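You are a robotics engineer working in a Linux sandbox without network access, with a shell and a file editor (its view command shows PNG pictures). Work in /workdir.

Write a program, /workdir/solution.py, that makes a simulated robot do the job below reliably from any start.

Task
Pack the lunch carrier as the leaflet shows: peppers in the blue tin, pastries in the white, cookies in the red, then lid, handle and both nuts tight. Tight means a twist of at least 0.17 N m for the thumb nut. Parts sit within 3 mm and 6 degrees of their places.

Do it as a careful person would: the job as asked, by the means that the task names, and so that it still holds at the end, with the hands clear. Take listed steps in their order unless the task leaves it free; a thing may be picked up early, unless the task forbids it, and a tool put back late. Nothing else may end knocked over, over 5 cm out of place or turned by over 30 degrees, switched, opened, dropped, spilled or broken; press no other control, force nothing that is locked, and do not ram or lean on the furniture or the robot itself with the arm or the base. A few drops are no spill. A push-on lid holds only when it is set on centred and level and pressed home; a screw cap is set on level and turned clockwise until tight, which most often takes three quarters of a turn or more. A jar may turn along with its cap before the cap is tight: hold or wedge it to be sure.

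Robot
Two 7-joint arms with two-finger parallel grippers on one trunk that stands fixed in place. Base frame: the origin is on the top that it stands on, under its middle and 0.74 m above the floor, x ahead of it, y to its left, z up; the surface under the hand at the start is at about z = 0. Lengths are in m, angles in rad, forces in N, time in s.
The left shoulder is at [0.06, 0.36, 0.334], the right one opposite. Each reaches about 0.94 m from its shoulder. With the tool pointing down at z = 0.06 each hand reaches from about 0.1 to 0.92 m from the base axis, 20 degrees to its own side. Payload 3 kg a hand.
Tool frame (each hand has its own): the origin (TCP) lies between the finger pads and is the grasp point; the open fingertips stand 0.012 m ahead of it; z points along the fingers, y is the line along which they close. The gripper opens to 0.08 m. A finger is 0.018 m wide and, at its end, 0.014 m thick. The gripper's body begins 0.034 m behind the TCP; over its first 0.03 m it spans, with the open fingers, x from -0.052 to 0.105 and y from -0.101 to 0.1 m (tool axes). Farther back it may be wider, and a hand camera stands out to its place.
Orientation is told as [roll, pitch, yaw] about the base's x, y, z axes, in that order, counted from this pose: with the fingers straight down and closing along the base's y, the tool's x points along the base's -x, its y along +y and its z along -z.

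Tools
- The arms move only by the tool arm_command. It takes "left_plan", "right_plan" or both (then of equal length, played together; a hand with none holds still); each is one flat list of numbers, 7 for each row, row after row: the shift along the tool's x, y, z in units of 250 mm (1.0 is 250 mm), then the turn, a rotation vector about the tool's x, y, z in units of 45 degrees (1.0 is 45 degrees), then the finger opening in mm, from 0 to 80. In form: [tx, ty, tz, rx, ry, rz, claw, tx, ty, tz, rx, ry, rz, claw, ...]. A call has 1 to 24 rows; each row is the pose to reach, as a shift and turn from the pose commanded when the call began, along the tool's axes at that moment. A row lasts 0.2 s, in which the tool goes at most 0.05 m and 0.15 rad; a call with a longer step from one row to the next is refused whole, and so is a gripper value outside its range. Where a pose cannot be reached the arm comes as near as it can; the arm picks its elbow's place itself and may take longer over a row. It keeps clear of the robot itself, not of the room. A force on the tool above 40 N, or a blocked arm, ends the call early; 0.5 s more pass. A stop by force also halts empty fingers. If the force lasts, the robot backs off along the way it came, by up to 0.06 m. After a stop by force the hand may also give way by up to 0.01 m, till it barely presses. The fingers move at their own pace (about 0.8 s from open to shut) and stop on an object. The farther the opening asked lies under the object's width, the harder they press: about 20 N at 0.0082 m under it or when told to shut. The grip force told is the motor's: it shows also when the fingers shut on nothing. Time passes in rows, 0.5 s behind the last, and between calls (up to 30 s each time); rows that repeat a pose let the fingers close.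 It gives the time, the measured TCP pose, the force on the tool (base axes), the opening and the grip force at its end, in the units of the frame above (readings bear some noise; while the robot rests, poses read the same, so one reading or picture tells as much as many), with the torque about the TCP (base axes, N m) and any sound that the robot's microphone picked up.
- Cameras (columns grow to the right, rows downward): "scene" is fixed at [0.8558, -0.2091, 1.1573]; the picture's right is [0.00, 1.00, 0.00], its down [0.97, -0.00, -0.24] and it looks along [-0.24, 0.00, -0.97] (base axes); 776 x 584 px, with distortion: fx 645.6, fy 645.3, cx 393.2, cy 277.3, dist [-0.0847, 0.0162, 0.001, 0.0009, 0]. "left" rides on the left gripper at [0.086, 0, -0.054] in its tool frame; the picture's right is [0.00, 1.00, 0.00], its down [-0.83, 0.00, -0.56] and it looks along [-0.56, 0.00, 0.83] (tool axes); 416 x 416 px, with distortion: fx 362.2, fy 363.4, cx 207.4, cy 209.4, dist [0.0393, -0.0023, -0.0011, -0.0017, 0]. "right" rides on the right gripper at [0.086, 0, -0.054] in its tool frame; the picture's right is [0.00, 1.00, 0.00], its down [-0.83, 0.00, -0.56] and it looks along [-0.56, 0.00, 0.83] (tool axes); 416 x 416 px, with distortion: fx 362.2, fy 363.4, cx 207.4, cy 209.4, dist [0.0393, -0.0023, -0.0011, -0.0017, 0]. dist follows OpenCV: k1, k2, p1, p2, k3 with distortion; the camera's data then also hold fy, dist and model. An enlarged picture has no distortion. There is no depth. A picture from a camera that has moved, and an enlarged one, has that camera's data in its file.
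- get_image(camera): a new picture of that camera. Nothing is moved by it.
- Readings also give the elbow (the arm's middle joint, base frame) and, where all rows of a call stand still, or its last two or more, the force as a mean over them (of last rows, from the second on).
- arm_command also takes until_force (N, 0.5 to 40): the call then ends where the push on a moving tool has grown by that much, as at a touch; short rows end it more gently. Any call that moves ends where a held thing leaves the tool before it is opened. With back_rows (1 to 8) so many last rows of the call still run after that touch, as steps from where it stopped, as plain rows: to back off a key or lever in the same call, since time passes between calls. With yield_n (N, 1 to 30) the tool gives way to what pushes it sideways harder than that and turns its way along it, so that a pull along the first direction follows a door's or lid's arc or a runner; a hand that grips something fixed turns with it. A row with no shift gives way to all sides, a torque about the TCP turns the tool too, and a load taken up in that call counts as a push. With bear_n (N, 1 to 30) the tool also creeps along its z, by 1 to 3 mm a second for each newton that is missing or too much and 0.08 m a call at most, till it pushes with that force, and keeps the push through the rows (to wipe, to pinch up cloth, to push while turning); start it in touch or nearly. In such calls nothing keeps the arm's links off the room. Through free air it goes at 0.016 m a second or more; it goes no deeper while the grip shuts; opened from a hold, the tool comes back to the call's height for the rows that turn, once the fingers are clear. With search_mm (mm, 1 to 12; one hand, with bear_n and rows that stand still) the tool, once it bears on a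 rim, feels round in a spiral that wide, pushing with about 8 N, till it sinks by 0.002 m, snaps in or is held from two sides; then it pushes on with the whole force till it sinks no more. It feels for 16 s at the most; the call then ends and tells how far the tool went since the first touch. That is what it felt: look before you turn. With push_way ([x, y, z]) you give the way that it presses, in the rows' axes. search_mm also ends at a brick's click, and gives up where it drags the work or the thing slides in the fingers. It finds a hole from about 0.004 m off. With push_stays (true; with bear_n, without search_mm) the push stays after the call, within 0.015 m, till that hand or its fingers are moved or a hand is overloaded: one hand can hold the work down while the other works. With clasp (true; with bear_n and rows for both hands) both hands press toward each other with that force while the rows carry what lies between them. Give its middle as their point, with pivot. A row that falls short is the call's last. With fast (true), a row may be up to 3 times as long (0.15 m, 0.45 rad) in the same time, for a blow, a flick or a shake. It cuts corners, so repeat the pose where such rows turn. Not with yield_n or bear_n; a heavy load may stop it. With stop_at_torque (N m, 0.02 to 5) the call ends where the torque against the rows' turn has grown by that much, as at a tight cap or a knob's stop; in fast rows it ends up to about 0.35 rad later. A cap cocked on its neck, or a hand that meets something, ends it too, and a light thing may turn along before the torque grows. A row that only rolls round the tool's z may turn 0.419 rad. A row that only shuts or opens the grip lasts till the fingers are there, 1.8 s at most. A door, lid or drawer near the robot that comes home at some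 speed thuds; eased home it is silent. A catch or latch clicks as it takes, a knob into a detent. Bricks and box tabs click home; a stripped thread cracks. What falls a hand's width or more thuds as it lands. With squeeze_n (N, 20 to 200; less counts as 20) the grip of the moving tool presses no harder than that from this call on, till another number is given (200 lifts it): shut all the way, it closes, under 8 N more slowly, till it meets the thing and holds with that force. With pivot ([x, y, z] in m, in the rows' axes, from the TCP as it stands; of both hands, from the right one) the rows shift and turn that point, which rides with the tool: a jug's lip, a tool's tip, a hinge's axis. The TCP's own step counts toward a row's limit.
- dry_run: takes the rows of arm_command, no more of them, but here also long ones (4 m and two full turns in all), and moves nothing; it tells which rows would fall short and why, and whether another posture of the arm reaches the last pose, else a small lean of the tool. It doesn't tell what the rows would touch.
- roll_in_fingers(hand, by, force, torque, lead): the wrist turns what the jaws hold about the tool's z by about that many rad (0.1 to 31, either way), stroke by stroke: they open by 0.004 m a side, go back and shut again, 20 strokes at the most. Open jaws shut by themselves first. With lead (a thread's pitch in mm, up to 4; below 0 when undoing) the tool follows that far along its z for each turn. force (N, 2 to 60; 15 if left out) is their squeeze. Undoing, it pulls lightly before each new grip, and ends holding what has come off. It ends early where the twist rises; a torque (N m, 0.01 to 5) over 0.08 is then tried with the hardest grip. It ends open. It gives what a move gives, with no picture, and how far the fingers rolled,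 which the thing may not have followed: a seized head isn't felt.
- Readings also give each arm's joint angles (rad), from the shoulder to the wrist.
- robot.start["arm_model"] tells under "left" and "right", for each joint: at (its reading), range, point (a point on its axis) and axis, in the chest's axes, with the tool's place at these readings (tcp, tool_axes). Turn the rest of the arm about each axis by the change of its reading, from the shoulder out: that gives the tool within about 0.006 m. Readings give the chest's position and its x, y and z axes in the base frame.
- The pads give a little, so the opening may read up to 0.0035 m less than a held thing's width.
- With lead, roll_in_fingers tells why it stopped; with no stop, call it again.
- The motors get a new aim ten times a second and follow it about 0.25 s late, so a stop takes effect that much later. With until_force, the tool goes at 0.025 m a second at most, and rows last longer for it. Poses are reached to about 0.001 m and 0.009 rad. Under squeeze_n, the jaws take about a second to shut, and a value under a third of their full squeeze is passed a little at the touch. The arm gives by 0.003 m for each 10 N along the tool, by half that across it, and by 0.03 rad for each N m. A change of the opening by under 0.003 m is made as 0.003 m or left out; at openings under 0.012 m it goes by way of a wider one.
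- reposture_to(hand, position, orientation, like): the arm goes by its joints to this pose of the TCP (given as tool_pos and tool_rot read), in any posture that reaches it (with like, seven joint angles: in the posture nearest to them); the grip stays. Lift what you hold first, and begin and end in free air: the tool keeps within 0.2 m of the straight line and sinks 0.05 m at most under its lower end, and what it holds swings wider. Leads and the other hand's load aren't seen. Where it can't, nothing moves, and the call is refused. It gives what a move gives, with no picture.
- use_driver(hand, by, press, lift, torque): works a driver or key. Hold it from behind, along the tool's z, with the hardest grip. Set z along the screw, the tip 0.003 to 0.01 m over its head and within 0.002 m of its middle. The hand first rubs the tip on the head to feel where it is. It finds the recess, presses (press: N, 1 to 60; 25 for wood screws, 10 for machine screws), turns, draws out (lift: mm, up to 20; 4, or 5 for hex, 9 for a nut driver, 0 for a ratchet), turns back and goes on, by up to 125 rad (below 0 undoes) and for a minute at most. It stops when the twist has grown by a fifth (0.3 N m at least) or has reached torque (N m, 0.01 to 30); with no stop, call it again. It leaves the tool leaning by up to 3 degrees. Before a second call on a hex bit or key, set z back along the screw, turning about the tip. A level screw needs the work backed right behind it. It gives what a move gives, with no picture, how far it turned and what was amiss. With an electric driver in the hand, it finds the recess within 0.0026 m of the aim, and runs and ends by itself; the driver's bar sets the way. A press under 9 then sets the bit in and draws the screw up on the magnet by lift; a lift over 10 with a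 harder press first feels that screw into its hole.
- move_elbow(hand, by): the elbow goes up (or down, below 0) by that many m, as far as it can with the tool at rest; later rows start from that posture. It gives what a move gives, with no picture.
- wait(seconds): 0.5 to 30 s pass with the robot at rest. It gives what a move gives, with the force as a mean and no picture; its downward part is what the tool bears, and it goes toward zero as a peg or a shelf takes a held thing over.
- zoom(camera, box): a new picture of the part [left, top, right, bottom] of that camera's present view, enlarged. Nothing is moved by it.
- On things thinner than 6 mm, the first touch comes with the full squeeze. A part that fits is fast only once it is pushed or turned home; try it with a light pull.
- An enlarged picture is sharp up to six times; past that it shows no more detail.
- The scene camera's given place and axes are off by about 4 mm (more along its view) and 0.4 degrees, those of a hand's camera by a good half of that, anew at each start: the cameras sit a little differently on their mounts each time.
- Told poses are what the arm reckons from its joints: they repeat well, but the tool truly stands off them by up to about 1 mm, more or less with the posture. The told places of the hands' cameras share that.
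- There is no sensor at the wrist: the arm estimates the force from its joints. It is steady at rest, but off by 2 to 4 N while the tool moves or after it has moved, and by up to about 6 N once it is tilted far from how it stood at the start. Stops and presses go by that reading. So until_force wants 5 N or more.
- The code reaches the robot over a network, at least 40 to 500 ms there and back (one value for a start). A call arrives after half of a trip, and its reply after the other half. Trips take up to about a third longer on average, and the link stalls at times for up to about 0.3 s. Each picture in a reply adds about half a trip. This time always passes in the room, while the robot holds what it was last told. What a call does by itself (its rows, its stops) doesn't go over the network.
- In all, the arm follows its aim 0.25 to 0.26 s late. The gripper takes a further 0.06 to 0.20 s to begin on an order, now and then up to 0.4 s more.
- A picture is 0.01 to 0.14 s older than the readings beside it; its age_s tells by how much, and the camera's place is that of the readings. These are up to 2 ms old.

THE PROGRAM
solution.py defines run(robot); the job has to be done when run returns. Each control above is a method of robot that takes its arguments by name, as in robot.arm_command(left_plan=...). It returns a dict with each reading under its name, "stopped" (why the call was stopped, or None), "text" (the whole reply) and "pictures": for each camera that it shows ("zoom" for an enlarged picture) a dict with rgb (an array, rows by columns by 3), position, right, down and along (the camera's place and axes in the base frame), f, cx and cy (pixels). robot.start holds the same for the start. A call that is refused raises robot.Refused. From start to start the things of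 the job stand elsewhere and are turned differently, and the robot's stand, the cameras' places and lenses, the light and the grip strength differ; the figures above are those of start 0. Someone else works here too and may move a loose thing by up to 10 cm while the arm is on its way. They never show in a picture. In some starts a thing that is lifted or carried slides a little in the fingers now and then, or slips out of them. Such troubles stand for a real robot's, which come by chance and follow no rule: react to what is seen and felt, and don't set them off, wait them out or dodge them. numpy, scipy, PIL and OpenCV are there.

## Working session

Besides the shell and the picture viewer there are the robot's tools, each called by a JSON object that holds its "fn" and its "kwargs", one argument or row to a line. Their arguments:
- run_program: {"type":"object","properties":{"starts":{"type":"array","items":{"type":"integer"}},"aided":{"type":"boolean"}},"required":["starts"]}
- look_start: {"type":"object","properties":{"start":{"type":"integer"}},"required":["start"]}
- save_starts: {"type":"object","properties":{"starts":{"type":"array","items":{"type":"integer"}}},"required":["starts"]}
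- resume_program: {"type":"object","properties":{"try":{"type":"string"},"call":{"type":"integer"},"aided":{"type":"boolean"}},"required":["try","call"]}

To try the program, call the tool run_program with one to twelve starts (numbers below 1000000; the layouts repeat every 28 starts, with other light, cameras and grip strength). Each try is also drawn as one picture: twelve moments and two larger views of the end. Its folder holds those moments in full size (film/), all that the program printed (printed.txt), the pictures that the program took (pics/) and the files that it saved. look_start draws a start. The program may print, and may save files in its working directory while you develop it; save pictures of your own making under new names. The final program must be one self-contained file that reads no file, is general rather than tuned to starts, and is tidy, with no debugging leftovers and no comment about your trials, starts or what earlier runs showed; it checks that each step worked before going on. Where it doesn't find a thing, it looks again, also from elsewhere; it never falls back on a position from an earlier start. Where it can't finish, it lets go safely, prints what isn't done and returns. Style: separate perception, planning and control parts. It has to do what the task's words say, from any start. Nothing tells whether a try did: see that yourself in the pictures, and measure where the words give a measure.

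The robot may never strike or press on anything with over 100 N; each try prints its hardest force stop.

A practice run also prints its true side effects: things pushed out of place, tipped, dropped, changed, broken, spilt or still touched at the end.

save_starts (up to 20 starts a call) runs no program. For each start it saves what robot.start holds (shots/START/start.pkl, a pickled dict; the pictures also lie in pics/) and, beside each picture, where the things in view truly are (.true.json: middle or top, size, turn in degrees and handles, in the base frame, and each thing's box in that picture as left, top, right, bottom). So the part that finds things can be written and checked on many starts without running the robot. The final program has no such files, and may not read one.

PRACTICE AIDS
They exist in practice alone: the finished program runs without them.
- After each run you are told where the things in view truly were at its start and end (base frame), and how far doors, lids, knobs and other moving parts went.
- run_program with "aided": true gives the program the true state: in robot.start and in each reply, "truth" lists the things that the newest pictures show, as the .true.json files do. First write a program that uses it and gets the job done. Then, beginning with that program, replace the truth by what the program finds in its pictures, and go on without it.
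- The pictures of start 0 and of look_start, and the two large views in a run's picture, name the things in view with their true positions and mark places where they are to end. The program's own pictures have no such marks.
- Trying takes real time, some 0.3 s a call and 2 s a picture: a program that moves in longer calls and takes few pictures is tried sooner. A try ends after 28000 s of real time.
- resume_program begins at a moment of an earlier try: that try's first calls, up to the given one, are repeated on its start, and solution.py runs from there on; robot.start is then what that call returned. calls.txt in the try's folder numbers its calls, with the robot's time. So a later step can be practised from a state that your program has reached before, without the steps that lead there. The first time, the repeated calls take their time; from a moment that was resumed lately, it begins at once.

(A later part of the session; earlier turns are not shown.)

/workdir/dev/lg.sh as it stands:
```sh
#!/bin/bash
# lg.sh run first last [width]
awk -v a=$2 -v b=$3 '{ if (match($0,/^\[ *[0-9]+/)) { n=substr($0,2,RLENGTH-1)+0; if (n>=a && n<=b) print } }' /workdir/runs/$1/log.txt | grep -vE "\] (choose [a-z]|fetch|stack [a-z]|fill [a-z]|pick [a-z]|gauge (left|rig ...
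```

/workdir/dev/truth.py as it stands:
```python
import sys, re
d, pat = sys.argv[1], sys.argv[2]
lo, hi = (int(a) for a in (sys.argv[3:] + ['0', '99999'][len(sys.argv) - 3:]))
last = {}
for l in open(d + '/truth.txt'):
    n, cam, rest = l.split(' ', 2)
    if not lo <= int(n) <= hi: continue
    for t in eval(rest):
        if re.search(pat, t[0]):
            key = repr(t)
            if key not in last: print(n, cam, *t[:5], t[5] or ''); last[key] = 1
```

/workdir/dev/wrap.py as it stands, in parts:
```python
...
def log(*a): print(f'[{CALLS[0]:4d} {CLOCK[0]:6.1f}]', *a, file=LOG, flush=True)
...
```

```bash
cd /workdir; bash dev/lg.sh 034_start68 478 500 170 | grep -v elbow; bash dev/lg.sh 034_start68 510 530 170 | grep -v elbow;  python3 dev/truth.py runs/034_start68 'frame' 400 560 | cut -c1-150 | uniq -f 3
```

```text
[ 478 850.3] arm {L: 5} l [ 520.3 -180.8 166.9] h-69.4 F[ 1.5 -2.4 -0.1] Tz-0.14 w22.8/21.4 
[ 479 853.5] arm {L: 8, sq: 22} l [ 519.9 -181. 167.2] h40.7 F[ 4.2 -4.3 0.2] Tz-0.12 w24.3/21.3 
[ 480 855.1] arm {L: 5} l [ 520.3 -180.3 166.8] h-69.5 F[ 3.3 -1. -0.5] Tz-0.11 w24.3/22.0 
[ 481 858.3] arm {L: 8, sq: 22} l [ 519.2 -181.5 167.5] h40.7 F[ 3. -4.6 -1.3] Tz-0.09 w22.8/21.9 
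[ 482 859.9] arm {L: 5} l [ 520. -180.3 167.3] h-69.7 F[ 0.3 1.9 -0.4] Tz-0.09 w22.8/21.6 
[ 483 863.1] arm {L: 8, sq: 22} l [ 520.9 -181.2 166.8] h40.7 F[ 2.5 -3. 0.1] Tz-0.05 w24.3/20.5 
[ 484 864.7] arm {L: 5} l [ 520.9 -180.2 166.6] h-69.3 F[ 2.4 -3. 0.8] Tz-0.11 w24.3/20.9 
[ 485 867.9] arm {L: 8, sq: 22} l [ 519.9 -181.7 167. ] h41.0 F[ 1.8 -5.2 -0.3] Tz-0.09 w22.8/21.4 
[ 486 869.5] arm {L: 5} l [ 520.9 -180.1 166.6] h-69.4 F[1.6 2.2 1.6] Tz-0.02 w22.8/20.8 
[ 487 872.6] arm {L: 8, sq: 22} l [ 521.1 -180.2 167.6] h41.0 F[ 4.7 -3.9 0.2] Tz-0.07 w24.3/22.2 
[ 488 874.2] arm {L: 5} l [ 521.3 -180.1 167.2] h-69.1 F[ 4.6 -2.8 0.1] Tz-0.11 w24.3/21.9 
[ 489 877.7] arm {L: 8, sq: 22} l [ 520. -181.3 167.1] h40.6 F[ 3.3 -3.7 -0.1] Tz-0.09 w22.8/22.2 
[ 490 879.3] arm {L: 5} l [ 521. -180.7 166.9] h-69.8 F[ 3.7 -2.6 -0.1] Tz-0.08 w22.8/22.3 
[ 491 883.2] arm {L: 8, sq: 22} l [ 521.9 -180. 167.5] h41.0 F[ 5.7 -3.1 -0.4] Tz-0.14 w23.6/21.3 
[ 492 885.0] arm {L: 5} l [ 521.7 -180.6 167.3] h-69.4 F[ 4.5 -2.5 0.7] Tz-0.08 w22.8/21.4 
[ 493 888.7] arm {L: 8, sq: 22} l [ 521.3 -180.2 167.5] h40.7 F[ 4.2 -3.3 0.3] Tz-0.09 w22.4/21.8 
[ 494 890.3] arm {L: 5} l [ 521.3 -181.3 167.7] h-69.5 F[ 5.7 -2.8 0.7] Tz-0.06 w22.4/21.4 
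[ 494 890.3] tighten left 
[ 495 894.5] arm {L: 8, sq: 22} l [ 521.7 -180.7 168.7] h41.1 F[ 5.3 -4.1 0.4] Tz-0.1 w22.4/21.3 
[ 496 895.9] arm {L: 4} l [ 521. -180.7 167.3] h-38.9 F[ 3.3 -2.8 0.4] Tz-0.15 w22.4/22.1 
[ 497 896.9] arm {L: 2} l [ 521.4 -181.3 167.5] h-68.6 F[ 4.9 -5.3 -0.4] Tz0.06 w22.4/21.2 
[ 498 901.2] arm {L: 8, sq: 22} l [ 520.5 -179.4 167.8] h39.7 F[1.7 1.2 3.6] Tz-0.38 w19.8/19.7 
[ 498 901.2] MISHAP in tighten the nut is not between the fingers
[ 498 901.2] take_stock
[ 499 902.9] arm {L: 1} l [ 521. -178.9 168. ] h39.8 F[ 1.5 -0.6 1.7] Tz-0.1 w23.9/0.1 
[ 500 904.0] arm {L: 2} l [ 519.6 -181.1 215.3] h40.3 F[-1.1 -1. -0.2] Tz-0.11 w23.9/0.0 
[ 500 904.0] survey
[ 510 912.4] survey -> 
[ 510 912.4] screw 
[ 512 912.4] choose -> left pick [ 531.14 -169.35 168.1 ] h-8 lean 0 release [ 530.89 -168.65 167.3 ] h-8 lean 0 gripcost 0.0 cpu 0.3
[ 513 921.7] arm {L: 13, R: 13} l [ 529.5 -168.8 206.1] h-7.7 F[ 0. -2.2 -0.3] Tz-0.09 w37.6/0.2 r [ 371.3 -406.2 363.4] h70.0 F[0.9 0.8 1.9] Tz-0.16 w38.8/0.1 
[ 515 921.7] fit089 reach_nut | nut p=[ 531.87 -170.21 152.15] yaw=172.3 tilt=0.0 q=0.77 d=[ 0.73 -0.86 -0.44] r=[-0. 0. 0.] slips [[0.2, 1.0, -0.4], [-0.4, -0.8, 0.4]] p
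[ 516 924.6] arm {L: 3, U: 6.0} l [ 532.1 -170.9 166.7] h-7.6 F[-1.5 -2. 1.7] Tz-0.05 w37.6/0.0 
[ 516 924.6] tighten left 
[ 517 927.4] arm {L: 6, sq: 22} l [ 531.6 -170.7 166.3] h47.1 F[ 0.2 -0.8 0.8] Tz0.08 w22.8/21.4 
[ 518 929.4] arm {L: 4} l [ 531.6 -170.9 166.3] h-32.6 F[-1. -1.1 0.4] Tz-0.02 w23.6/21.2 
[ 519 931.0] arm {L: 2} l [ 531.8 -170.9 166.3] h-63.2 F[ 0.6 -1.4 -0.7] Tz-0.23 w23.2/21.3 
[ 519 931.0] twist 
[ 520 934.4] arm {L: 8, sq: 22} l [ 531.7 -171.3 166.9] h47.4 F[-1.3 -0.6 0.5] Tz-0.12 w24.3/21.2 
[ 521 935.2] arm {L: 1} l [ 532. -171. 166.9] h42.3 F[ 0.1 -1.2 0.1] Tz-0.03 w24.3/21.5 
[ 522 936.1] arm {L: 1} l [ 531.7 -171.4 166.9] h37.4 F[ 0.2 -0.7 0.3] Tz-0.04 w23.9/20.8 
[ 523 936.9] arm {L: 1} l [ 531.8 -171.3 166.9] h32.5 F[-0.4 -0.8 0.9] Tz-0.1 w23.9/19.5 
[ 524 938.2] arm {L: 1} l [ 531.6 -171.4 166.8] h27.3 F[-1.9 -1.1 1. ] Tz-0.15 w23.2/20.7 
[ 525 939.0] arm {L: 1} l [ 531.7 -171.3 166.8] h22.6 F[-0.2 -1.8 0.4] Tz0.13 w22.8/19.5 
[ 526 939.8] arm {L: 1} l [ 531.6 -171.3 166.8] h17.7 F[-0.1 -0.9 0.1] Tz0.18 w23.2/20.8 
[ 527 940.8] arm {L: 1} l [ 531.7 -171.3 166.7] h17.1 F[ 0.6 -0.9 0.2] Tz-0.1 w31.2/0.0 
[ 527 940.8] twist -> 0.28 cpu 0.0
[ 528 941.6] arm {L: 1} l [ 531.6 -171.3 166.7] h17.1 F[ 0.7 -0.9 0.1] Tz-0.1 w31.2/0.0 
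[ 529 942.6] arm {L: 2} l [ 531.8 -170.8 216.5] h17.1 F[-1. -1.9 -1.2] Tz-0.08 w31.2/0.1 
402 left carrier frame [0.453, -0.162, 0.082] -15.0 0 [0.0, 0.165] 
447 right carrier frame [0.452, -0.162, 0.082] -15.0 0 [0.0, 0.165] 
503 left carrier frame [0.463, -0.161, 0.082] -8.0 0 [0.0, 0.165] 
550 right carrier frame [0.462, -0.161, 0.082] -8.0 0 [0.0, 0.165] 
```

```bash
cd /workdir; for s in 56 57 58 59 60 61 63 64 66 67 68; do n=$(grep -m1 "===== 16" runs/034_start$s/log.txt | sed 's/^\[ *\([0-9]*\).*/\1/'); echo "== $s from $n: $(python3 dev/truth.py runs/034_start$s 'frame' 0 3 | head -1 | cut -d' ' -f5-8) | $(python3 dev/truth.py runs/034_start$s 'frame' $((n-6)) 900 | cut -d' ' -f1,5-8 | uniq -f 1 | tr '\n' ';' | sed 's/, 0.08[0-9]//g')"; done; cat > /tmp/st.py <<'E'
import sys,re,numpy as np
for s in sys.argv[1:]:
    rows=[]
    for l in open(f'runs/{s}/log.txt'):
        if '=====' in l and rows:
            print(s,len(rows)); 
            for k in range(0,len(rows),12): print('   ',' '.join(rows[k:k+12]))
            rows=[]
        m=re.search(r"'squeeze_n': 22\} (.) \[(.*?)\] h(\S+) F\[(.*?)\] Tz(\S+) w(\S+)/",l)
        if m:
            p=np.array(m[2].split(),float); F=np.array(m[4].split(),float); h=np.radians(float(m[3]))
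            if not rows: p0=p
            ex=np.array([np.cos(h),np.sin(h),0]); ey=np.array([-np.sin(h),np.cos(h),0])
            rows.append('(%.1f,%.1f|%.0f,%.0f)'%((p-p0)@ex,(p-p0)@ey,F@ex,F@ey))
E
python3 /tmp/st.py 034_start58 034_start68 034_start60 034_start61
```

```text
== 56 from 392: [0.47, -0.183, 0.082] 16.0 | 389 [0.47, -0.183] 15.0;420 [0.47, -0.183] 16.0;458 [0.471, -0.183] 15.0;509 [0.473, -0.18] 15.0;573 [0.469, -0.182] 15.0;589 [0.469, -0.181] 15.0;
== 57 from 513: [0.508, -0.178, 0.082] 87.0 | 511 [0.508, -0.179] 87.0;556 [0.508, -0.178] 87.0;610 [0.508, -0.178] 86.0;674 [0.508, -0.179] 86.0;696 [0.509, -0.179] 86.0;
== 58 from 375: [0.506, -0.17, 0.082] -153.0 | 369 [0.506, -0.17] -153.0;395 [0.505, -0.17] -153.0;467 [0.515, -0.162] -144.0;487 [0.514, -0.162] -143.0;573 [0.51, -0.166] -143.0;601 [0.51, -0.167] -145.0;619 [0.509, -0.167] -145.0;
== 59 from 528: [0.468, -0.189, 0.082] 91.0 | 526 [0.468, -0.189] 91.0;622 [0.468, -0.187] 90.0;686 [0.468, -0.188] 90.0;707 [0.467, -0.188] 89.0;
== 60 from 349: [0.539, -0.178, 0.082] -128.0 | 343 [0.539, -0.178] -128.0;446 [0.54, -0.177] -128.0;
== 61 from 380: [0.533, -0.18, 0.082] -96.0 | 378 [0.533, -0.18] -96.0;396 [0.533, -0.181] -96.0;421 [0.534, -0.179] -96.0;485 [0.534, -0.176] -97.0;544 [0.534, -0.178] -97.0;564 [0.534, -0.177] -98.0;
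== 63 from 376: [0.51, -0.155, 0.082] 169.0 | 370 [0.51, -0.155] 168.0;374 [0.51, -0.156] 168.0;499 [0.509, -0.155] 168.0;580 [0.51, -0.155] 167.0;
== 64 from 462: [0.451, -0.14, 0.082] -178.0 | 456 [0.451, -0.14] -178.0;622 [0.45, -0.14] -179.0;
== 66 from 377: [0.47, -0.08, 0.082] 90.0 | 371 [0.47, -0.08] 90.0;478 [0.47, -0.079] 90.0;544 [0.47, -0.081] 90.0;
== 67 from 360: [0.476, -0.166, 0.082] 89.0 | 358 [0.476, -0.166] 90.0;520 [0.475, -0.167] 90.0;540 [0.476, -0.167] 89.0;
== 68 from 354: [0.453, -0.162, 0.082] -15.0 | 352 [0.453, -0.162] -15.0;447 [0.452, -0.162] -15.0;503 [0.463, -0.161] -8.0;550 [0.462, -0.161] -8.0;
034_start58 20
    (0.0,0.0|2,2) (0.2,0.3|2,0) (0.2,0.0|2,1) (0.3,0.1|2,3) (0.3,0.2|2,1) (-0.0,0.1|3,1) (0.4,0.1|1,2) (0.1,0.5|1,0) (0.0,0.4|1,1) (-0.5,0.3|0,2) (-0.1,0.6|3,3) (-1.4,1.3|1,3)
    (0.1,0.3|2,2) (-1.4,1.9|-0,5) (-1.1,1.7|0,5) (-1.1,1.0|1,5) (-1.3,1.9|0,5) (-1.0,-0.3|-0,-0) (-18.1,3.2|1,2) (-18.2,2.7|1,-0)
034_start58 30
    (0.0,0.0|0,0) (0.7,-0.4|1,2) (0.9,-0.5|2,1) (0.5,-0.5|1,1) (0.9,-0.6|-0,1) (0.9,-0.5|1,-1) (0.4,-0.9|1,-1) (0.4,-0.9|3,-2) (0.6,-0.9|2,-2) (0.5,-0.9|1,-1) (0.2,-0.9|1,-2) (0.6,-0.8|0,-1)
    (0.6,-0.9|2,-1) (0.4,-0.8|2,-3) (0.4,-0.8|2,-3) (0.5,-0.7|1,-4) (0.5,-0.8|-0,-3) (1.0,-1.2|2,-2) (0.7,-1.1|2,-3) (1.3,-0.9|1,-1) (1.2,-0.9|3,-3) (0.9,-1.9|1,-3) (0.5,-1.4|2,-3) (0.9,-2.6|0,-5)
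    (0.9,-2.0|0,-5) (1.4,-2.5|1,-5) (1.3,-2.8|1,-4) (1.9,-3.1|0,-6) (4.3,-5.2|-0,1) (4.6,-5.6|0,0)
034_start68 20
    (0.0,0.0|-1,-0) (0.4,0.5|-1,-0) (0.0,0.5|-1,1) (-0.3,0.5|-2,-1) (0.2,0.4|-1,-1) (0.0,0.4|-2,-0) (0.0,0.4|-1,-0) (-0.0,0.4|-2,0) (-0.4,0.3|-2,-0) (0.0,0.4|-1,-1) (0.3,0.3|-1,-0) (0.0,0.5|-2,0)
    (0.0,0.8|-2,1) (0.0,0.8|-1,1) (0.3,0.8|-1,-1) (-0.1,0.8|-2,-1) (-0.3,0.8|-1,-1) (0.5,0.8|0,2) (0.1,0.9|-0,4) (0.1,1.0|0,2)
034_start68 23
    (0.0,0.0|-2,4) (0.9,-1.2|1,-4) (0.2,-1.3|1,-0) (0.1,-1.4|-2,-2) (0.3,-1.2|-2,-5) (0.4,-1.4|-3,-4) (0.3,-1.5|-1,-5) (0.0,-1.2|-1,-4) (0.5,-1.4|-2,-4) (0.3,-1.2|-1,-5) (0.6,-1.4|-1,-6) (0.5,-1.1|0,-6)
    (-0.3,-1.0|-1,-5) (1.1,-1.9|-0,-4) (0.0,-1.6|-2,-5) (1.9,-1.3|1,-6) (0.4,-1.4|0,-5) (2.7,-1.7|2,-6) (2.1,-1.4|1,-5) (2.1,-2.1|1,-7) (2.0,-0.2|2,-0) (15.9,-2.7|-0,-1) (15.5,-3.3|-1,1)
034_start60 18
    (0.0,0.0|1,0) (0.8,-0.2|0,-0) (0.1,0.6|1,2) (0.4,0.5|1,-0) (0.0,0.4|2,2) (0.2,0.4|1,0) (0.1,0.7|0,1) (0.6,0.6|1,0) (0.2,0.6|1,4) (0.5,0.6|3,0) (0.0,0.4|2,1) (-0.0,0.6|0,3)
    (0.0,0.8|0,3) (0.1,0.7|0,4) (0.0,0.8|1,4) (0.4,1.0|-0,3) (-0.0,1.4|1,2) (-0.2,1.1|0,2)
034_start60 22
    (0.0,0.0|1,2) (0.0,0.0|0,1) (0.5,-0.0|1,1) (0.4,-0.1|2,1) (0.7,-0.2|1,0) (0.2,-0.3|1,1) (0.5,-0.1|0,2) (-0.0,-0.1|0,2) (0.4,-0.1|2,1) (0.2,-0.3|1,1) (0.7,-0.1|-0,0) (0.5,-0.4|2,1)
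    (0.6,-0.5|0,1) (0.7,-0.5|2,2) (0.6,-0.3|1,-0) (0.1,-0.2|1,-0) (0.3,-0.3|1,1) (0.6,-0.3|2,0) (0.1,-0.2|1,1) (0.3,-0.5|1,-0) (0.3,-0.5|1,0) (0.5,-0.6|2,1)
034_start61 21
    (0.0,0.0|-0,1) (0.1,-0.1|0,0) (-0.2,-0.3|-0,0) (-0.2,-0.3|2,1) (-0.1,-0.2|-1,1) (0.2,0.1|1,1) (-0.5,-0.0|0,1) (-0.2,0.1|1,1) (0.3,-0.1|0,-0) (-0.6,0.4|-0,3) (-0.1,0.2|2,4) (-0.2,0.1|0,1)
    (0.2,0.1|1,2) (-0.5,0.6|-0,1) (0.4,0.6|-0,1) (-0.1,1.3|1,1) (0.0,1.2|0,1) (-0.1,1.5|1,3) (0.2,1.5|1,4) (-0.2,1.9|1,4) (-0.2,2.1|0,4)
034_start61 21
    (0.0,0.0|0,2) (-0.5,0.2|-1,3) (0.0,-0.4|1,3) (-0.4,-0.3|-1,2) (-0.6,-0.7|0,2) (-0.4,-0.8|1,1) (-0.7,-0.9|3,1) (-0.3,-1.2|1,0) (-0.1,-1.2|1,2) (-1.1,-1.0|1,-2) (-0.6,-1.4|1,0) (-0.8,-1.4|1,-1)
    (-0.6,-1.1|1,-1) (-0.6,-1.2|0,-0) (-0.6,-1.1|0,0) (-0.8,-1.4|-0,-1) (-0.7,-1.3|1,-0) (-0.5,-1.4|0,-1) (-0.6,-1.3|1,1) (-0.4,-1.4|-0,1) (-0.6,-1.5|0,3)
```

View /workdir/runs/034_start68/film.png

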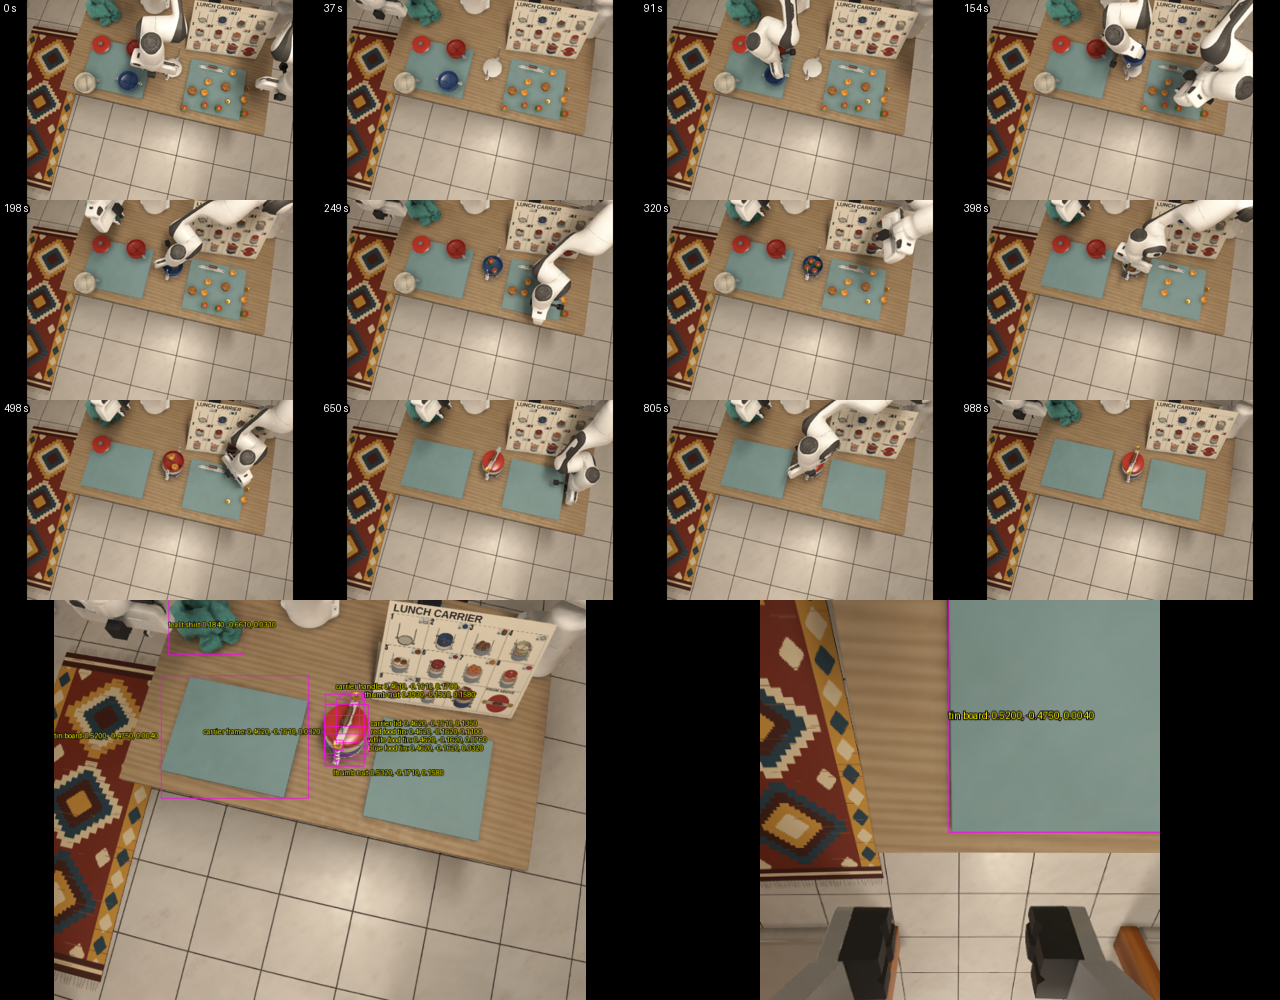

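```bash
cd /workdir; for s in 56 63 64 68; do bash dev/lg.sh 034_start$s 28 36 200 | grep -E "arm|holds|MISHAP"; python3 dev/truth.py runs/034_start$s 'blue' 25 50 | cut -c1-150 | uniq -f 3; echo; done
```

```text
[ 29 89.5] arm {R: 4, U: 6.0} r [ 609. -470.5 59.3] h4.0 F[-0.2 1.1 0.8] Tz-0.05 w20.5/0.1 
[ 30 90.8] arm {R: 1, sq: 200} r [ 609. -470.4 59.2] h4.0 F[-0.2 1.2 0.9] Tz-0.04 w0.0/28.2 
[ 31 92.1] arm {R: 2} r [ 608.6 -470.5 83.9] h4.0 F[0.3 0.8 1.5] Tz-0.19 w0.0/27.7 
[ 32 92.1] fit004 holds | blue tin p=[ 606.39 -414.31 32.12] yaw=3.9 tilt=1.6 q=0.06 d=[ 0.13 -0.03 -0.71] r=[ 0.53 -1.5 -0.01] slips [[-0.0, 0.2, 0.2]] paint 0.00 cpu 0.3
[ 33 94.7] MISHAP in pick the blue tin is not in the fingers
[ 34 94.7] fit005 holds | blue tin p=[ 607.01 -414.53 32.46] yaw=3.9 tilt=2.3 q=0.06 d=[-0.15 -0.06 -0.38] r=[ 0.42 -2.24 0.01] slips [[0.0, 0.2, 0.1]] paint 0.00 cpu 0.3
[ 36 98.8] arm {R: 1} r [ 608.8 -470.5 83.9] h4.0 F[0.4 0.8 1.5] Tz-0.2 w3.9/0.0 
28 right blue food tin [0.604, -0.414, 0.036] 4.0 0 [0.008, 0.064] 
32 right blue food tin [0.531, -0.373, 0.036] 6.0 0 [0.008, 0.064] 

[ 28 76.8] arm {R: 7} r [ 551. -370. 128.7] h-89.2 F[-2.1 -0.7 -1.1] Tz0.22 w21.1/0.1 
[ 30 80.5] arm {R: 4, U: 6.0} r [ 551.2 -369.9 58.6] h-89.7 F[-0.2 -1.1 0.1] Tz0.18 w21.1/0.0 
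[ 31 81.5] arm {R: 1, sq: 200} r [ 551.2 -370. 59. ] h-89.8 F[-1.1 -2.2 1.2] Tz0.22 w3.5/43.1 
[ 32 82.7] arm {R: 2} r [ 551.1 -370.4 84.4] h-89.8 F[-1.6 -2. -1. ] Tz0.03 w0.0/31.6 stopped in row 2 (right hand): the held thing left the tool; 
[ 33 83.5] arm {R: 1} r [ 551.1 -370.4 84.3] h-89.8 F[-1.6 -2.2 -0.8] Tz0.01 w0.0/31.3 
[ 34 83.5] fit004 holds | blue tin p=[ 605.23 -366.19 32.3 ] yaw=90.4 tilt=2.5 q=0.18 d=[-0.38 2.7 -0.76] r=[1.95 1.28 0.07] slips [[1.5, -0.6, 0.2]] paint 1.00 cpu 0.3
[ 35 85.5] MISHAP in pick the blue tin is not in the fingers
[ 36 85.5] fit005 holds | blue tin p=[ 605.28 -365.49 32.5 ] yaw=90.2 tilt=2.9 q=0.16 d=[-0.37 3.03 -0.79] r=[ 2.4 1.37 -0.06] slips [[1.5, -0.7, 0.2]] paint 1.00 cpu 0.3
25 right blue food tin [0.607, -0.37, 0.036] 91.0 0 [0.008, 0.064] 
34 right blue food tin [0.604, -0.37, 0.036] 91.0 0 [0.008, 0.064] 

[ 29 82.1] arm {R: 4, U: 6.0} r [ 582.1 -352.2 58.3] h-81.3 F[ 1.9 0.6 -1.8] Tz0.09 w21.4/0.0 
[ 30 83.2] arm {R: 1, sq: 200} r [ 582.2 -352. 58.5] h-81.1 F[ 2.2 1.5 -1.3] Tz0.13 w4.0/19.4 
[ 31 84.2] arm {R: 2} r [ 581.3 -352.2 83.3] h-81.3 F[ 2.3 0.7 -1.9] Tz-0.19 w3.8/19.7 
[ 32 84.2] fit004 holds | blue tin p=[ 635.21 -345.4 33.87] yaw=98.4 tilt=1.5 q=0.81 d=[-0.11 -0.97 1.44] r=[0.21 1.12 0.04] slips [[1.0, 0.4, -0.3]] paint 1.00 cpu 0.2
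[ 33 86.4] arm {R: 12, L: 12} l [452.1 359.7 361.5] h-29.4 F[-1.5 -0.9 -2.2] Tz-0.11 w79.9/0.0 r [ 529. -288.6 174.4] h-47.4 F[ 1.9 -0.1 0.1] Tz-0.07 w0.0/15.7 stopped in row 5 (right hand): the held 
[ 34 86.4] fit005 holds | blue tin p=[ 567.74 -250.56 125.7 ] yaw=132.3 tilt=3.0 q=0.25 d=[-1. 0.95 -0.22] r=[ 1.17 2.33 -0.03] slips [[0.5, 0.0, 0.1]] paint 0.33 cpu 0.3
[ 35 88.6] MISHAP in stack the blue tin is not in the fingers
[ 36 88.6] fit006 holds | blue tin p=[ 567.84 -249.27 124.75] yaw=132.0 tilt=3.2 q=0.25 d=[-1.38 1.29 -1.07] r=[ 2.46 1.83 -0.18] slips [[0.8, 0.1, 0.3]] paint 0.22 cpu 0.3
28 right blue food tin [0.638, -0.343, 0.036] -81.0 0 [0.008, 0.064] 
32 right blue food tin [0.635, -0.345, 0.06] -82.0 1 [0.031, 0.089] 
34 right blue food tin [0.564, -0.313, 0.036] -66.0 0 [0.008, 0.064] 

[ 29 84.4] arm {R: 4, U: 6.0} r [ 538.7 -381.9 60. ] h-89.9 F[0.8 0.6 1.4] Tz0.09 w21.3/0.0 
[ 30 85.6] arm {R: 1, sq: 200} r [ 538.7 -381.9 60. ] h-89.9 F[0.8 0.9 1.4] Tz0.01 w3.8/37.3 
[ 31 86.7] arm {R: 2} r [ 538.8 -381.9 84.7] h-90.1 F[-0.3 0.3 -0.1] Tz-0.22 w3.8/37.3 
[ 32 86.7] fit004 holds | blue tin p=[ 593.55 -381.06 32.33] yaw=89.5 tilt=0.9 q=0.71 d=[-0.32 0.99 -0.01] r=[ 0.39 0.48 -0.17] slips [[1.3, -0.2, -0.0]] paint 1.00 cpu 0.3
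[ 33 88.5] arm {R: 13, L: 13} l [459.5 391.9 360.9] h-21.8 F[ 1.4 -1.6 0. ] Tz-0.11 w80.2/0.1 r [ 506.4 -327.4 153. ] h-65.5 F[-0.9 1. -0.4] Tz-0.08 w0.0/27.6 stopped in row 4 (right hand): the held t
[ 34 88.5] fit005 holds | blue tin p=[ 557.79 -306.89 101.55] yaw=114.0 tilt=1.2 q=0.11 d=[ 0.91 -2.02 0.55] r=[-1.26 -0.82 0.02] slips [[-0.2, 0.5, -0.1]] paint 0.95 cpu 0.3
[ 35 90.6] MISHAP in stack the blue tin is not in the fingers
[ 36 90.6] fit006 holds | blue tin p=[ 556.48 -304.95 101.06] yaw=113.9 tilt=1.5 q=0.12 d=[-0.05 0.15 0.06] r=[-1.54 -0.39 -0.07] slips [[-0.0, -0.1, -0.0]] paint 0.48 cpu 0.3
28 right blue food tin [0.595, -0.382, 0.036] 90.0 0 [0.008, 0.064] 
32 right blue food tin [0.593, -0.381, 0.06] 91.0 1 [0.031, 0.089] 
34 right blue food tin [0.554, -0.356, 0.036] 101.0 0 [0.008, 0.064] 
```

```bash
cd /workdir; cat dev/survcache.py dev/surv.py; cat dev/wrap.py; cat dev/ed.py
```

```text
"""Collect all surveys of aided runs with their truth -> v/surveys.pkl"""
import sys, re; sys.path.insert(0,'/workdir/dev')
from lib import *
NAMES = {'carrier frame': 'frame', 'blue food tin': 'blue tin', 'white food tin': 'white tin', 'red food tin': 'red tin', 'stuffed pepper': 'pepper', 'coiled pastry': 'pastry', 'syrup cookie': 'cookie', 'carrier lid': 'lid', 'carrier handle': 'handle', 'thumb nut': 'nut'}
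out = []
for D in sorted(glob.glob('/workdir/runs/0[3-9][0-9]_*')):
    if not os.path.exists(D + '/state01.txt') or not os.path.getsize(D + '/truth.txt'): continue
    L = open(D + '/log.txt').read().split('\n')
    TR = [(int(l.split()[0]), eval(l.split(' ', 2)[2])) for l in open(D + '/truth.txt')]
    pics = [f for f in sorted(glob.glob(D + '/pics/*.png'), key=lambda f: int(os.path.basename(f).split('_')[0])) if 'scene' not in f and '000_' not in f]
    pos = [np.array(json.load(open(f[:-4]+'.json'))['position']) for f in pics]
    want = [(eye_pose(np.array([*t[0][0][:2], 0]), t[0][0][2], 0, t[0][0][3]*DEG) @ CAMERA).p for t in TOURS]
    firsts, seconds = ([k for k, f in enumerate(pics) if 'left' in f and np.linalg.norm(pos[k] - w) < 0.01] for w in want)
    step, n = 1, -1
    for i, l in enumerate(L):
        m = re.search(r'===== (\d+)', l)
        if m: step = int(m.group(1))
        if re.search(r'\] survey$', l): n += 1; begin = int(l[1:5])
        if 'survey ->' in l and n < len(firsts):
            end = int(l[1:5]); st = eval(open(f'{D}/state{step:02d}.txt').read().replace('np.float64', ''))
            fs = pics[firsts[n]:firsts[n]+6]
            nxt = [k for k in seconds if firsts[n] < k < (firsts[n+1] if n + 1 < len(firsts) else 1e9)]
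            T = {}
            for c, ts in TR:
                if begin < c <= end:
                    for t in ts:
                        if t[0] in NAMES and not any(k[0] == t[0] and np.linalg.norm(np.subtract(k[1], t[1])) < 0.01 for k in T): T[(t[0], tuple(t[1]))] = (NAMES[t[0]], np.array(t[1]), t[2], t[3])
            out.append(dict(name=f'{os.path.basename(D)}@{end}', files=fs, more=pics[nxt[0]:nxt[0]+6] if nxt else [], arms=st['arms'], truth=list(T.values()), carrier=st['table']['carrier'], fixtures=st['table']['fixtures']))
pickle.dump(out, open('/workdir/v/surveys.pkl', 'wb'))
print(len(out), [(s['name'], len(s['more'])) for s in out])
"""surv.py [regex] [fresh] : re-run the finders on the cached surveys and compare with the truth"""
import os; os.environ['OMP_NUM_THREADS'] = os.environ['OPENBLAS_NUM_THREADS'] = '1'
import sys, re; sys.path.insert(0,'/workdir/dev')
from lib import *
cv2.setNumThreads(1)
S = pickle.load(open('/workdir/v/surveys.pkl', 'rb'))
def setup(s, more=False):
    V = [loadview(f, Pose(*s['arms']['left' if 'left' in f else 'right'][:2])) for f in s['files'] + (s['more'] if more else [])]
    for k in range(0, len(V) - 1, 2):
        for a, b in ((k, k + 1), (k + 1, k)): V[a].blinds += [(so, p, 2 * MM) for so, p in hand_pieces(tool_of(V[b]), 0.08)]
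    T = Table(); T.carrier = [unplain(t) for t in s['carrier']]; T.fixtures = [unplain(t) for t in s['fixtures']]
    return V, T
mid = lambda b: b.pose((b.shape.skin.min(0) + b.shape.skin.max(0)) / 2)
def judge(s):
    V, T = setup(s); out = []
    if 'fresh' in sys.argv:
        layout = int(re.search(r'start(\d+)', s['name']).group(1)) % 28
        D = pickle.load(open(f"/workdir/v/det{layout}.pkl", 'rb'))
        mounts = [v.mount for v in V]
        for v in V: v.mount = Pose()
        T.fixtures = []; T.locate_fixtures(V)
        for v, m in zip(V, mounts): v.mount = m
        for t in D['fixtures']:
            b = [b for b in T.fixtures if b.kind == t[0]]
            if not b or np.linalg.norm(b[0].pose.p - t[1]) > 0.006 or b[0].quality < 0.5: out.append(f'FIXTURE {t[0]} {b and fmt(b[0])} {t[1]}')
    t0 = time.process_time(); ok = T.locate_parts(V)
    fr = [t for t in s['truth'] if t[0] == 'frame']
    truth = [t for t in s['truth'] if t[0] != 'frame' and np.linalg.norm((t[1] - (fr[0][1] if fr else T.frame.centre))[:2]) > 0.085]
    used = set()
    for k, c, yaw, tilt in truth:
        cand = [b for b in T.loose if b.kind == k and np.linalg.norm((mid(b) - c)[:2]) < 0.02]
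        if not cand: out.append(f'{k} MISSING at {c} tilt {tilt}'); continue
        b = cand[0]; used.add(b); e = np.linalg.norm((mid(b) - c)[:2]) / MM
        dy = 0 if b.shape.round or b.fallen else wrap(b.pose.yaw / DEG - yaw, 180)
        if e > 6.5 or abs(dy) > 3 or abs(b.pose.tilt / DEG - tilt) > 8 or b.quality < 0.5: out.append(f"{k} err {e:.1f} yaw {dy:.1f} tilt {b.pose.tilt / DEG:.0f}/{tilt} q{b.quality:.2f}")
    out += [f'EXTRA {fmt(b)}' for b in T.loose if b not in used and b.kind != 'nut'] + [f'nut {b.pose.p[0]:.2f},{b.pose.p[1]:.2f} t{b.pose.tilt/DEG:.0f} q{b.quality:.2f}' for b in T.loose if b.kind == 'nut' and (b.quality < 0.6 or b.pose.tilt > 3*DEG)]
    return f"{s['name']} {ok} cpu {time.process_time() - t0:.0f} " + '; '.join(out)
if __name__ == '__main__':
    from multiprocessing import Pool
    with Pool(2) as p:
        for r in p.imap(judge, [s for s in S if re.search((sys.argv + ['.'])[1], s['name'])]): print(r, flush=True)


# ---------------------------------------------------------------- development wrapper
import base64, pickle, time, sys, traceback
np.set_printoptions(precision=2, suppress=True, linewidth=200)
CALLS, CLOCK, SHOT, LAST = [0], [0.0], [0], []
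def fmt(b): return f"{b.kind} p={np.round(b.pose.p*1000,2)} yaw={b.pose.yaw/DEG:.1f} tilt={b.pose.tilt/DEG:.1f} q={b.quality:.2f}"
LOG, TRUTH, JOINTS = open('log.txt', 'w'), open('truth.txt', 'w'), open('joints.txt', 'w')
def log(*a): print(f'[{CALLS[0]:4d} {CLOCK[0]:6.1f}]', *a, file=LOG, flush=True)
def say(*a): log(*a); print(f'[{CALLS[0]} {CLOCK[0]:.0f}]', *a)
def draw(view, bodies, scenery=(), k=2):
    im = cv2.resize(np.ascontiguousarray(view.rgb[:, :, ::-1]), None, fx=k, fy=k, interpolation=cv2.INTER_CUBIC)
    for b in bodies:
        P, N = contours(view, b, blinds_of([o for o in (*bodies, *scenery) if o is not b]))
        for u in (view.project(P) if len(P) else ()):
            cv2.circle(im, tuple(np.round(((u + 0.5) * k - 0.5) * 16).astype(int)), 14, (0, 255, 0), -1, cv2.LINE_AA, 4)
    return im
class Spy:
    def __init__(self, robot, start): self._r, self.start, self.Refused = robot, start, robot.Refused
    def __getattr__(self, name):
        def call(**kw):
            r = getattr(self._r, name)(**kw)
            CALLS[0] += 1; CLOCK[0] = r.get('time_s', CLOCK[0])
            if name in ('get_image', 'zoom') and r.get('truth'):
                print(CALLS[0], kw.get('camera'), repr([(t['name'], t.get('centre'), t.get('yaw'), t.get('tilt'), t.get('foot_top_z'), {k: v for k, v in t.items() if k not in ('name', 'centre', 'yaw', 'tilt', 'foot_top_z', 'size', 'box')}) for t in r['truth']]), file=TRUTH, flush=True)
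            if 'left_joint angles' in r: print(CALLS[0], r['left_joint angles'], r['right_joint angles'], file=JOINTS, flush=True)
            if name == 'dry_run':
                if 'fall short' in r['text']: log('   dry', list(kw), r['text'][:160].replace('\n', ' '))
            elif name == 'move_elbow': log('    elbow', kw['hand'], np.array(r[kw['hand'] + '_joint angles']), r['stopped'] or '', [l for l in r['text'].splitlines() if 'leant' in l] or '')
            elif name not in ('get_image', 'zoom'):
                sides = LAST[:] = [s for s in ('left', 'right') if f'{s}_plan' in kw or kw.get('hand') == s] or LAST
                extra = [l for l in r['text'].splitlines() if not l.startswith(('left_', 'right_', 'chest', 'time')) and 'joints allow' not in l]
                log('   ', name[:3], {k: len(v) // 7 if 'plan' in k else v for k, v in kw.items()},
                    *[f"{s[0]} {np.array(r[s + '_tool_pos']) * 1000} h{r[s + '_tool_rot'][2] / DEG:.1f} F{np.array(r[s + '_ft_force'])} Tz{r[s + '_ft_torque'][2]} w{r[s + '_gripper_width'] * 1000:.1f}/{r[s + '_gripper_force']}" for s in sides],
                    (r['stopped'] or '')[-110:], ' '.join(extra)[:200] if not r['stopped'] or len(extra) > 1 else '')
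            return r
        return call
def plain(b): return (b.kind, b.pose.p.tolist(), b.pose.R.tolist())
def unplain(t): return Body(t[0], Pose(t[1], t[2]), 0.8)
def plainview(v):
    return dict(png=cv2.imencode('.png', np.ascontiguousarray(v.rgb))[1], told=(v.told.p, v.told.R), mount=(v.mount.p, v.mount.R), focal=v.focal, middle=v.middle, lens=v.lens,
                blinds=[((FINGER + HAND).index(s), p.p, p.R, m) for s, p, m in v.blinds])
def shown(caller, before, bodies, views, scenery, extra='', **dump):
    SHOT[0] += 1
    log(f' fit{SHOT[0]:03d}', caller, '|', ' | '.join(f'{fmt(b)} d={(b.centre - a.centre) / MM} r={turn_vector(b.pose.R @ a.pose.R.T) / DEG}' for a, b in zip(before, bodies)),
        'slips', [np.round(v.slip / MM, 1).tolist() for v in views], extra)
    cv2.imwrite(f'fit{SHOT[0]:03d}_{caller}.jpg', np.hstack([cv2.resize(draw(v, bodies, scenery), (832, 832)) for v in views]), [cv2.IMWRITE_JPEG_QUALITY, 88])
    pickle.dump(dict(dump, bodies=[plain(b) for b in before], after=[plain(b) for b in bodies], views=[plainview(v) for v in views], scenery=[plain(b) for b in scenery]), open(f'fit{SHOT[0]:03d}_{caller}.pkl', 'wb'))
_fit_well, _refit = fit_well, refit
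def fit_well(bodies, views, beliefs, reach=4 * MM, scenery=(), calibrate=False):
    before, t = [b.at(b.pose) for b in bodies], time.process_time()
    _fit_well(bodies, views, beliefs, reach, scenery, calibrate)
    extra = f'paint {paint_match(bodies[0], views, scenery):.2f} cpu {time.process_time() - t:.1f}' + (f' mount {views[0].mount.p / MM} {turn_vector(views[0].mount.R) / DEG}' if calibrate else '')
    shown(sys._getframe(1).f_code.co_name, before, bodies, views, scenery, extra, beliefs=beliefs, reach=reach)
def refit(body, views, mats, scenery=(), reach=6 * MM, least_paint=0.0):
    out = _refit(body, views, mats, scenery, reach, least_paint)
    if sys._getframe(1).f_code.co_name == 'pick': shown('pick', [body], [out], views, scenery, mats=mats and [plain(b) for b in mats])
    return out
def traced(cls, name, describe=lambda *a: ''):
    inner = getattr(cls, name)
    def outer(self, *a, **k):
        log(name, *[x.kind if hasattr(x, 'kind') else x.side if hasattr(x, 'side') else '' for x in a])
        t = time.process_time()
        try: out = inner(self, *a, **k)
        except Mishap as m:
            if not getattr(m, 'told', 0): log('MISHAP in', name, m); m.told = 1
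            raise
        except (ValueError, IndexError) as m:
            if not getattr(m, 'told', 0): log('MISHAP BUG', traceback.format_exc()); m.told = 1
            raise
        text = describe(self, out, *a)
        if text: log(name, '->', text, f'cpu {time.process_time() - t:.1f}')
        return out
    setattr(cls, name, outer)
def way_text(self, w, *a):
    if not w: return 'none'
    return f'{w.arm.side} pick {w.pick.p / MM} h{heading_of(w.pick) / DEG:.0f} lean {angle_between(w.pick.R[:, 2], -Z) / DEG:.0f} release {w.release.p / MM} h{heading_of(w.release) / DEG:.0f} lean {angle_between(w.release.R[:, 2], -Z) / DEG:.0f} gripcost {w.grip.cost}'
traced(Crew, 'choose', way_text)
traced(Crew, 'survey', lambda self, out: '\n' + '\n'.join(fmt(b) for b in self.table.bodies()))
traced(Crew, 'inspect', lambda self, out, body: fmt(body))
traced(Crew, 'pick', lambda self, out, *a: str(out))
traced(Crew, 'set_down')
traced(Packer, 'seek', lambda self, out, *a: str(out))
_locate_part = Table.locate_part
def locate_part(self, views, kind, spot, but=None):
    t, out = time.process_time(), _locate_part(self, views, kind, spot, but)
    shown('locate', [out] if out else [], [out] if out else [], views, self.bodies(but), f'{kind} at {spot / MM} lodges {out and self.lodges(out)} cpu {time.process_time() - t:.0f}', kind=kind, spot=spot)
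    return out
Table.locate_part = locate_part
traced(Crew, 'gauge', lambda self, out, arm, *a: f'load in tool {arm.load.pose.p / MM} nominal {arm.transfer.grip.pose.inverse().p / MM} rot {turn_vector(arm.load.pose.R @ arm.transfer.grip.pose.R) / DEG}')
traced(Packer, 'confirm', lambda self, out, place, *a: f'rel {place.base(self.table).pose.inverse()(self.table.carrier[-1].pose.p) / MM} want {place.spot} error {place.error(self.table, self.table.carrier[-1])[0] / MM:.1f} mm {place.error(self.table, self.table.carrier[-1])[1] / DEG:.1f} deg')
for _n in ('fetch', 'rearrange', 'fill', 'stack', 'tighten', 'screw', 'take_stock', 'retire'):
    if hasattr(Packer, _n): traced(Packer, _n)
_play = play
def play(routes, **options):
    plans = {arm: arm.plan(route[:ROWS_PER_CALL]) for arm, route in routes.items()}
    ends = {arm: ([p for p in route[:ROWS_PER_CALL] if isinstance(p, Pose)] or [None])[-1] for arm, route in routes.items()}
    stopped = _play(routes, **options)
    for arm, end in ends.items():
        if end and not stopped and not arm.is_at(end, 4 * MM, 2 * DEG):
            log('STALL', arm.side, 'want', end.p / MM, f'h{heading_of(end) / DEG:.0f}', 'gap', arm.tool.gap(end)[0] / MM, arm.tool.gap(end)[1] / DEG, arm.joints, arm.other.joints,
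                arm.robot.dry_run(**{f'{arm.side}_plan': np.ravel(arm.plan(straight(arm.aim, end)[:24])).tolist()})['text'][:400])
    return stopped
traced(Arm, 'twist', lambda self, out, *a: f'{out:.2f}')
def checkpoint(self):
    st = self.left.robot.start
    state = dict(calls=CALLS[0], shot=SHOT[0], table={k: [plain(b) for b in getattr(self.table, k)] for k in ('fixtures', 'loose', 'carrier')},
                 arms={a.side: (a.mount.p.tolist(), a.mount.R.tolist(), float(a.claw)) for a in self.arms},
                 start={'chest position': list(st['chest position']), 'arm_model': st['arm_model'],
                        'lens': {s: {k: st['pictures'][s][k] for k in ('f', 'cx', 'cy')} for s in ('left', 'right')}})
    open(f'state{INDEX[0]:02d}.txt', 'w').write(repr(dict(state, index=INDEX[0])))
_persist, _steps, INDEX = Packer.persist, Packer.steps, [0]
def persist(self, name, step):
    if not self.table.carrier:
        try: self.take_stock()
        except Mishap as m: log('first survey failed', m)
    INDEX[0] += 1
    if self.table.carrier and not any(a.load for a in self.arms): checkpoint(self)
    log('=====', INDEX[0], name)
    if INDEX[0] >= STOP_AT: raise SystemExit
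    done = _persist(self, name, step)
    log('done' if done else 'FAILED', name)
    return done
Packer.persist = persist
_run = run
def run(robot):
    start = dict(robot.start)
    if STATE:
        if 'left_joint angles' not in start: start = dict(robot.wait(seconds=0.5)); STATE['calls'] += 1
        CALLS[0], SHOT[0] = STATE['calls'], STATE['shot']
        start.update({k: v for k, v in STATE['start'].items() if k != 'lens'})
        start['pictures'] = {s: dict(v, rgb=np.zeros((416, 416, 3))) for s, v in STATE['start']['lens'].items()}
        def steps(self):
            for k, v in STATE['table'].items(): setattr(self.table, k, [unplain(t) for t in v])
            for a in self.arms:
                p, R, a.claw = STATE['arms'][a.side]; a.mount = Pose(p, R)
            INDEX[0] = STATE.get('index', len(self.table.carrier)) - 1
            return _steps(self)[INDEX[0]:]
        Packer.steps = steps
    try: _run(Spy(robot, start))
    except SystemExit: say('stopped as asked')
    except Exception: log(traceback.format_exc()); print(traceback.format_exc()[-300:])
    say('end')
A, B, C, D, E, F = [f'/workdir/src/{n}.py' for n in ('a_geometry', 'b_fit', 'c_find', 'd_plan', 'e_control', 'f_job')]
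def sub(path, old, new):
    s = open(path).read()
    assert s.count(old) == 1, (path, old, s.count(old))
    open(path, 'w').write(s.replace(old, new))
def between(path, first, last, new):
    s = open(path).read()
    assert s.count(first) == 1, (path, first, s.count(first))
    a = s.index(first); b = s.index(last, a) if last else len(s)
    open(path, 'w').write(s[:a] + new + s[b:])
```

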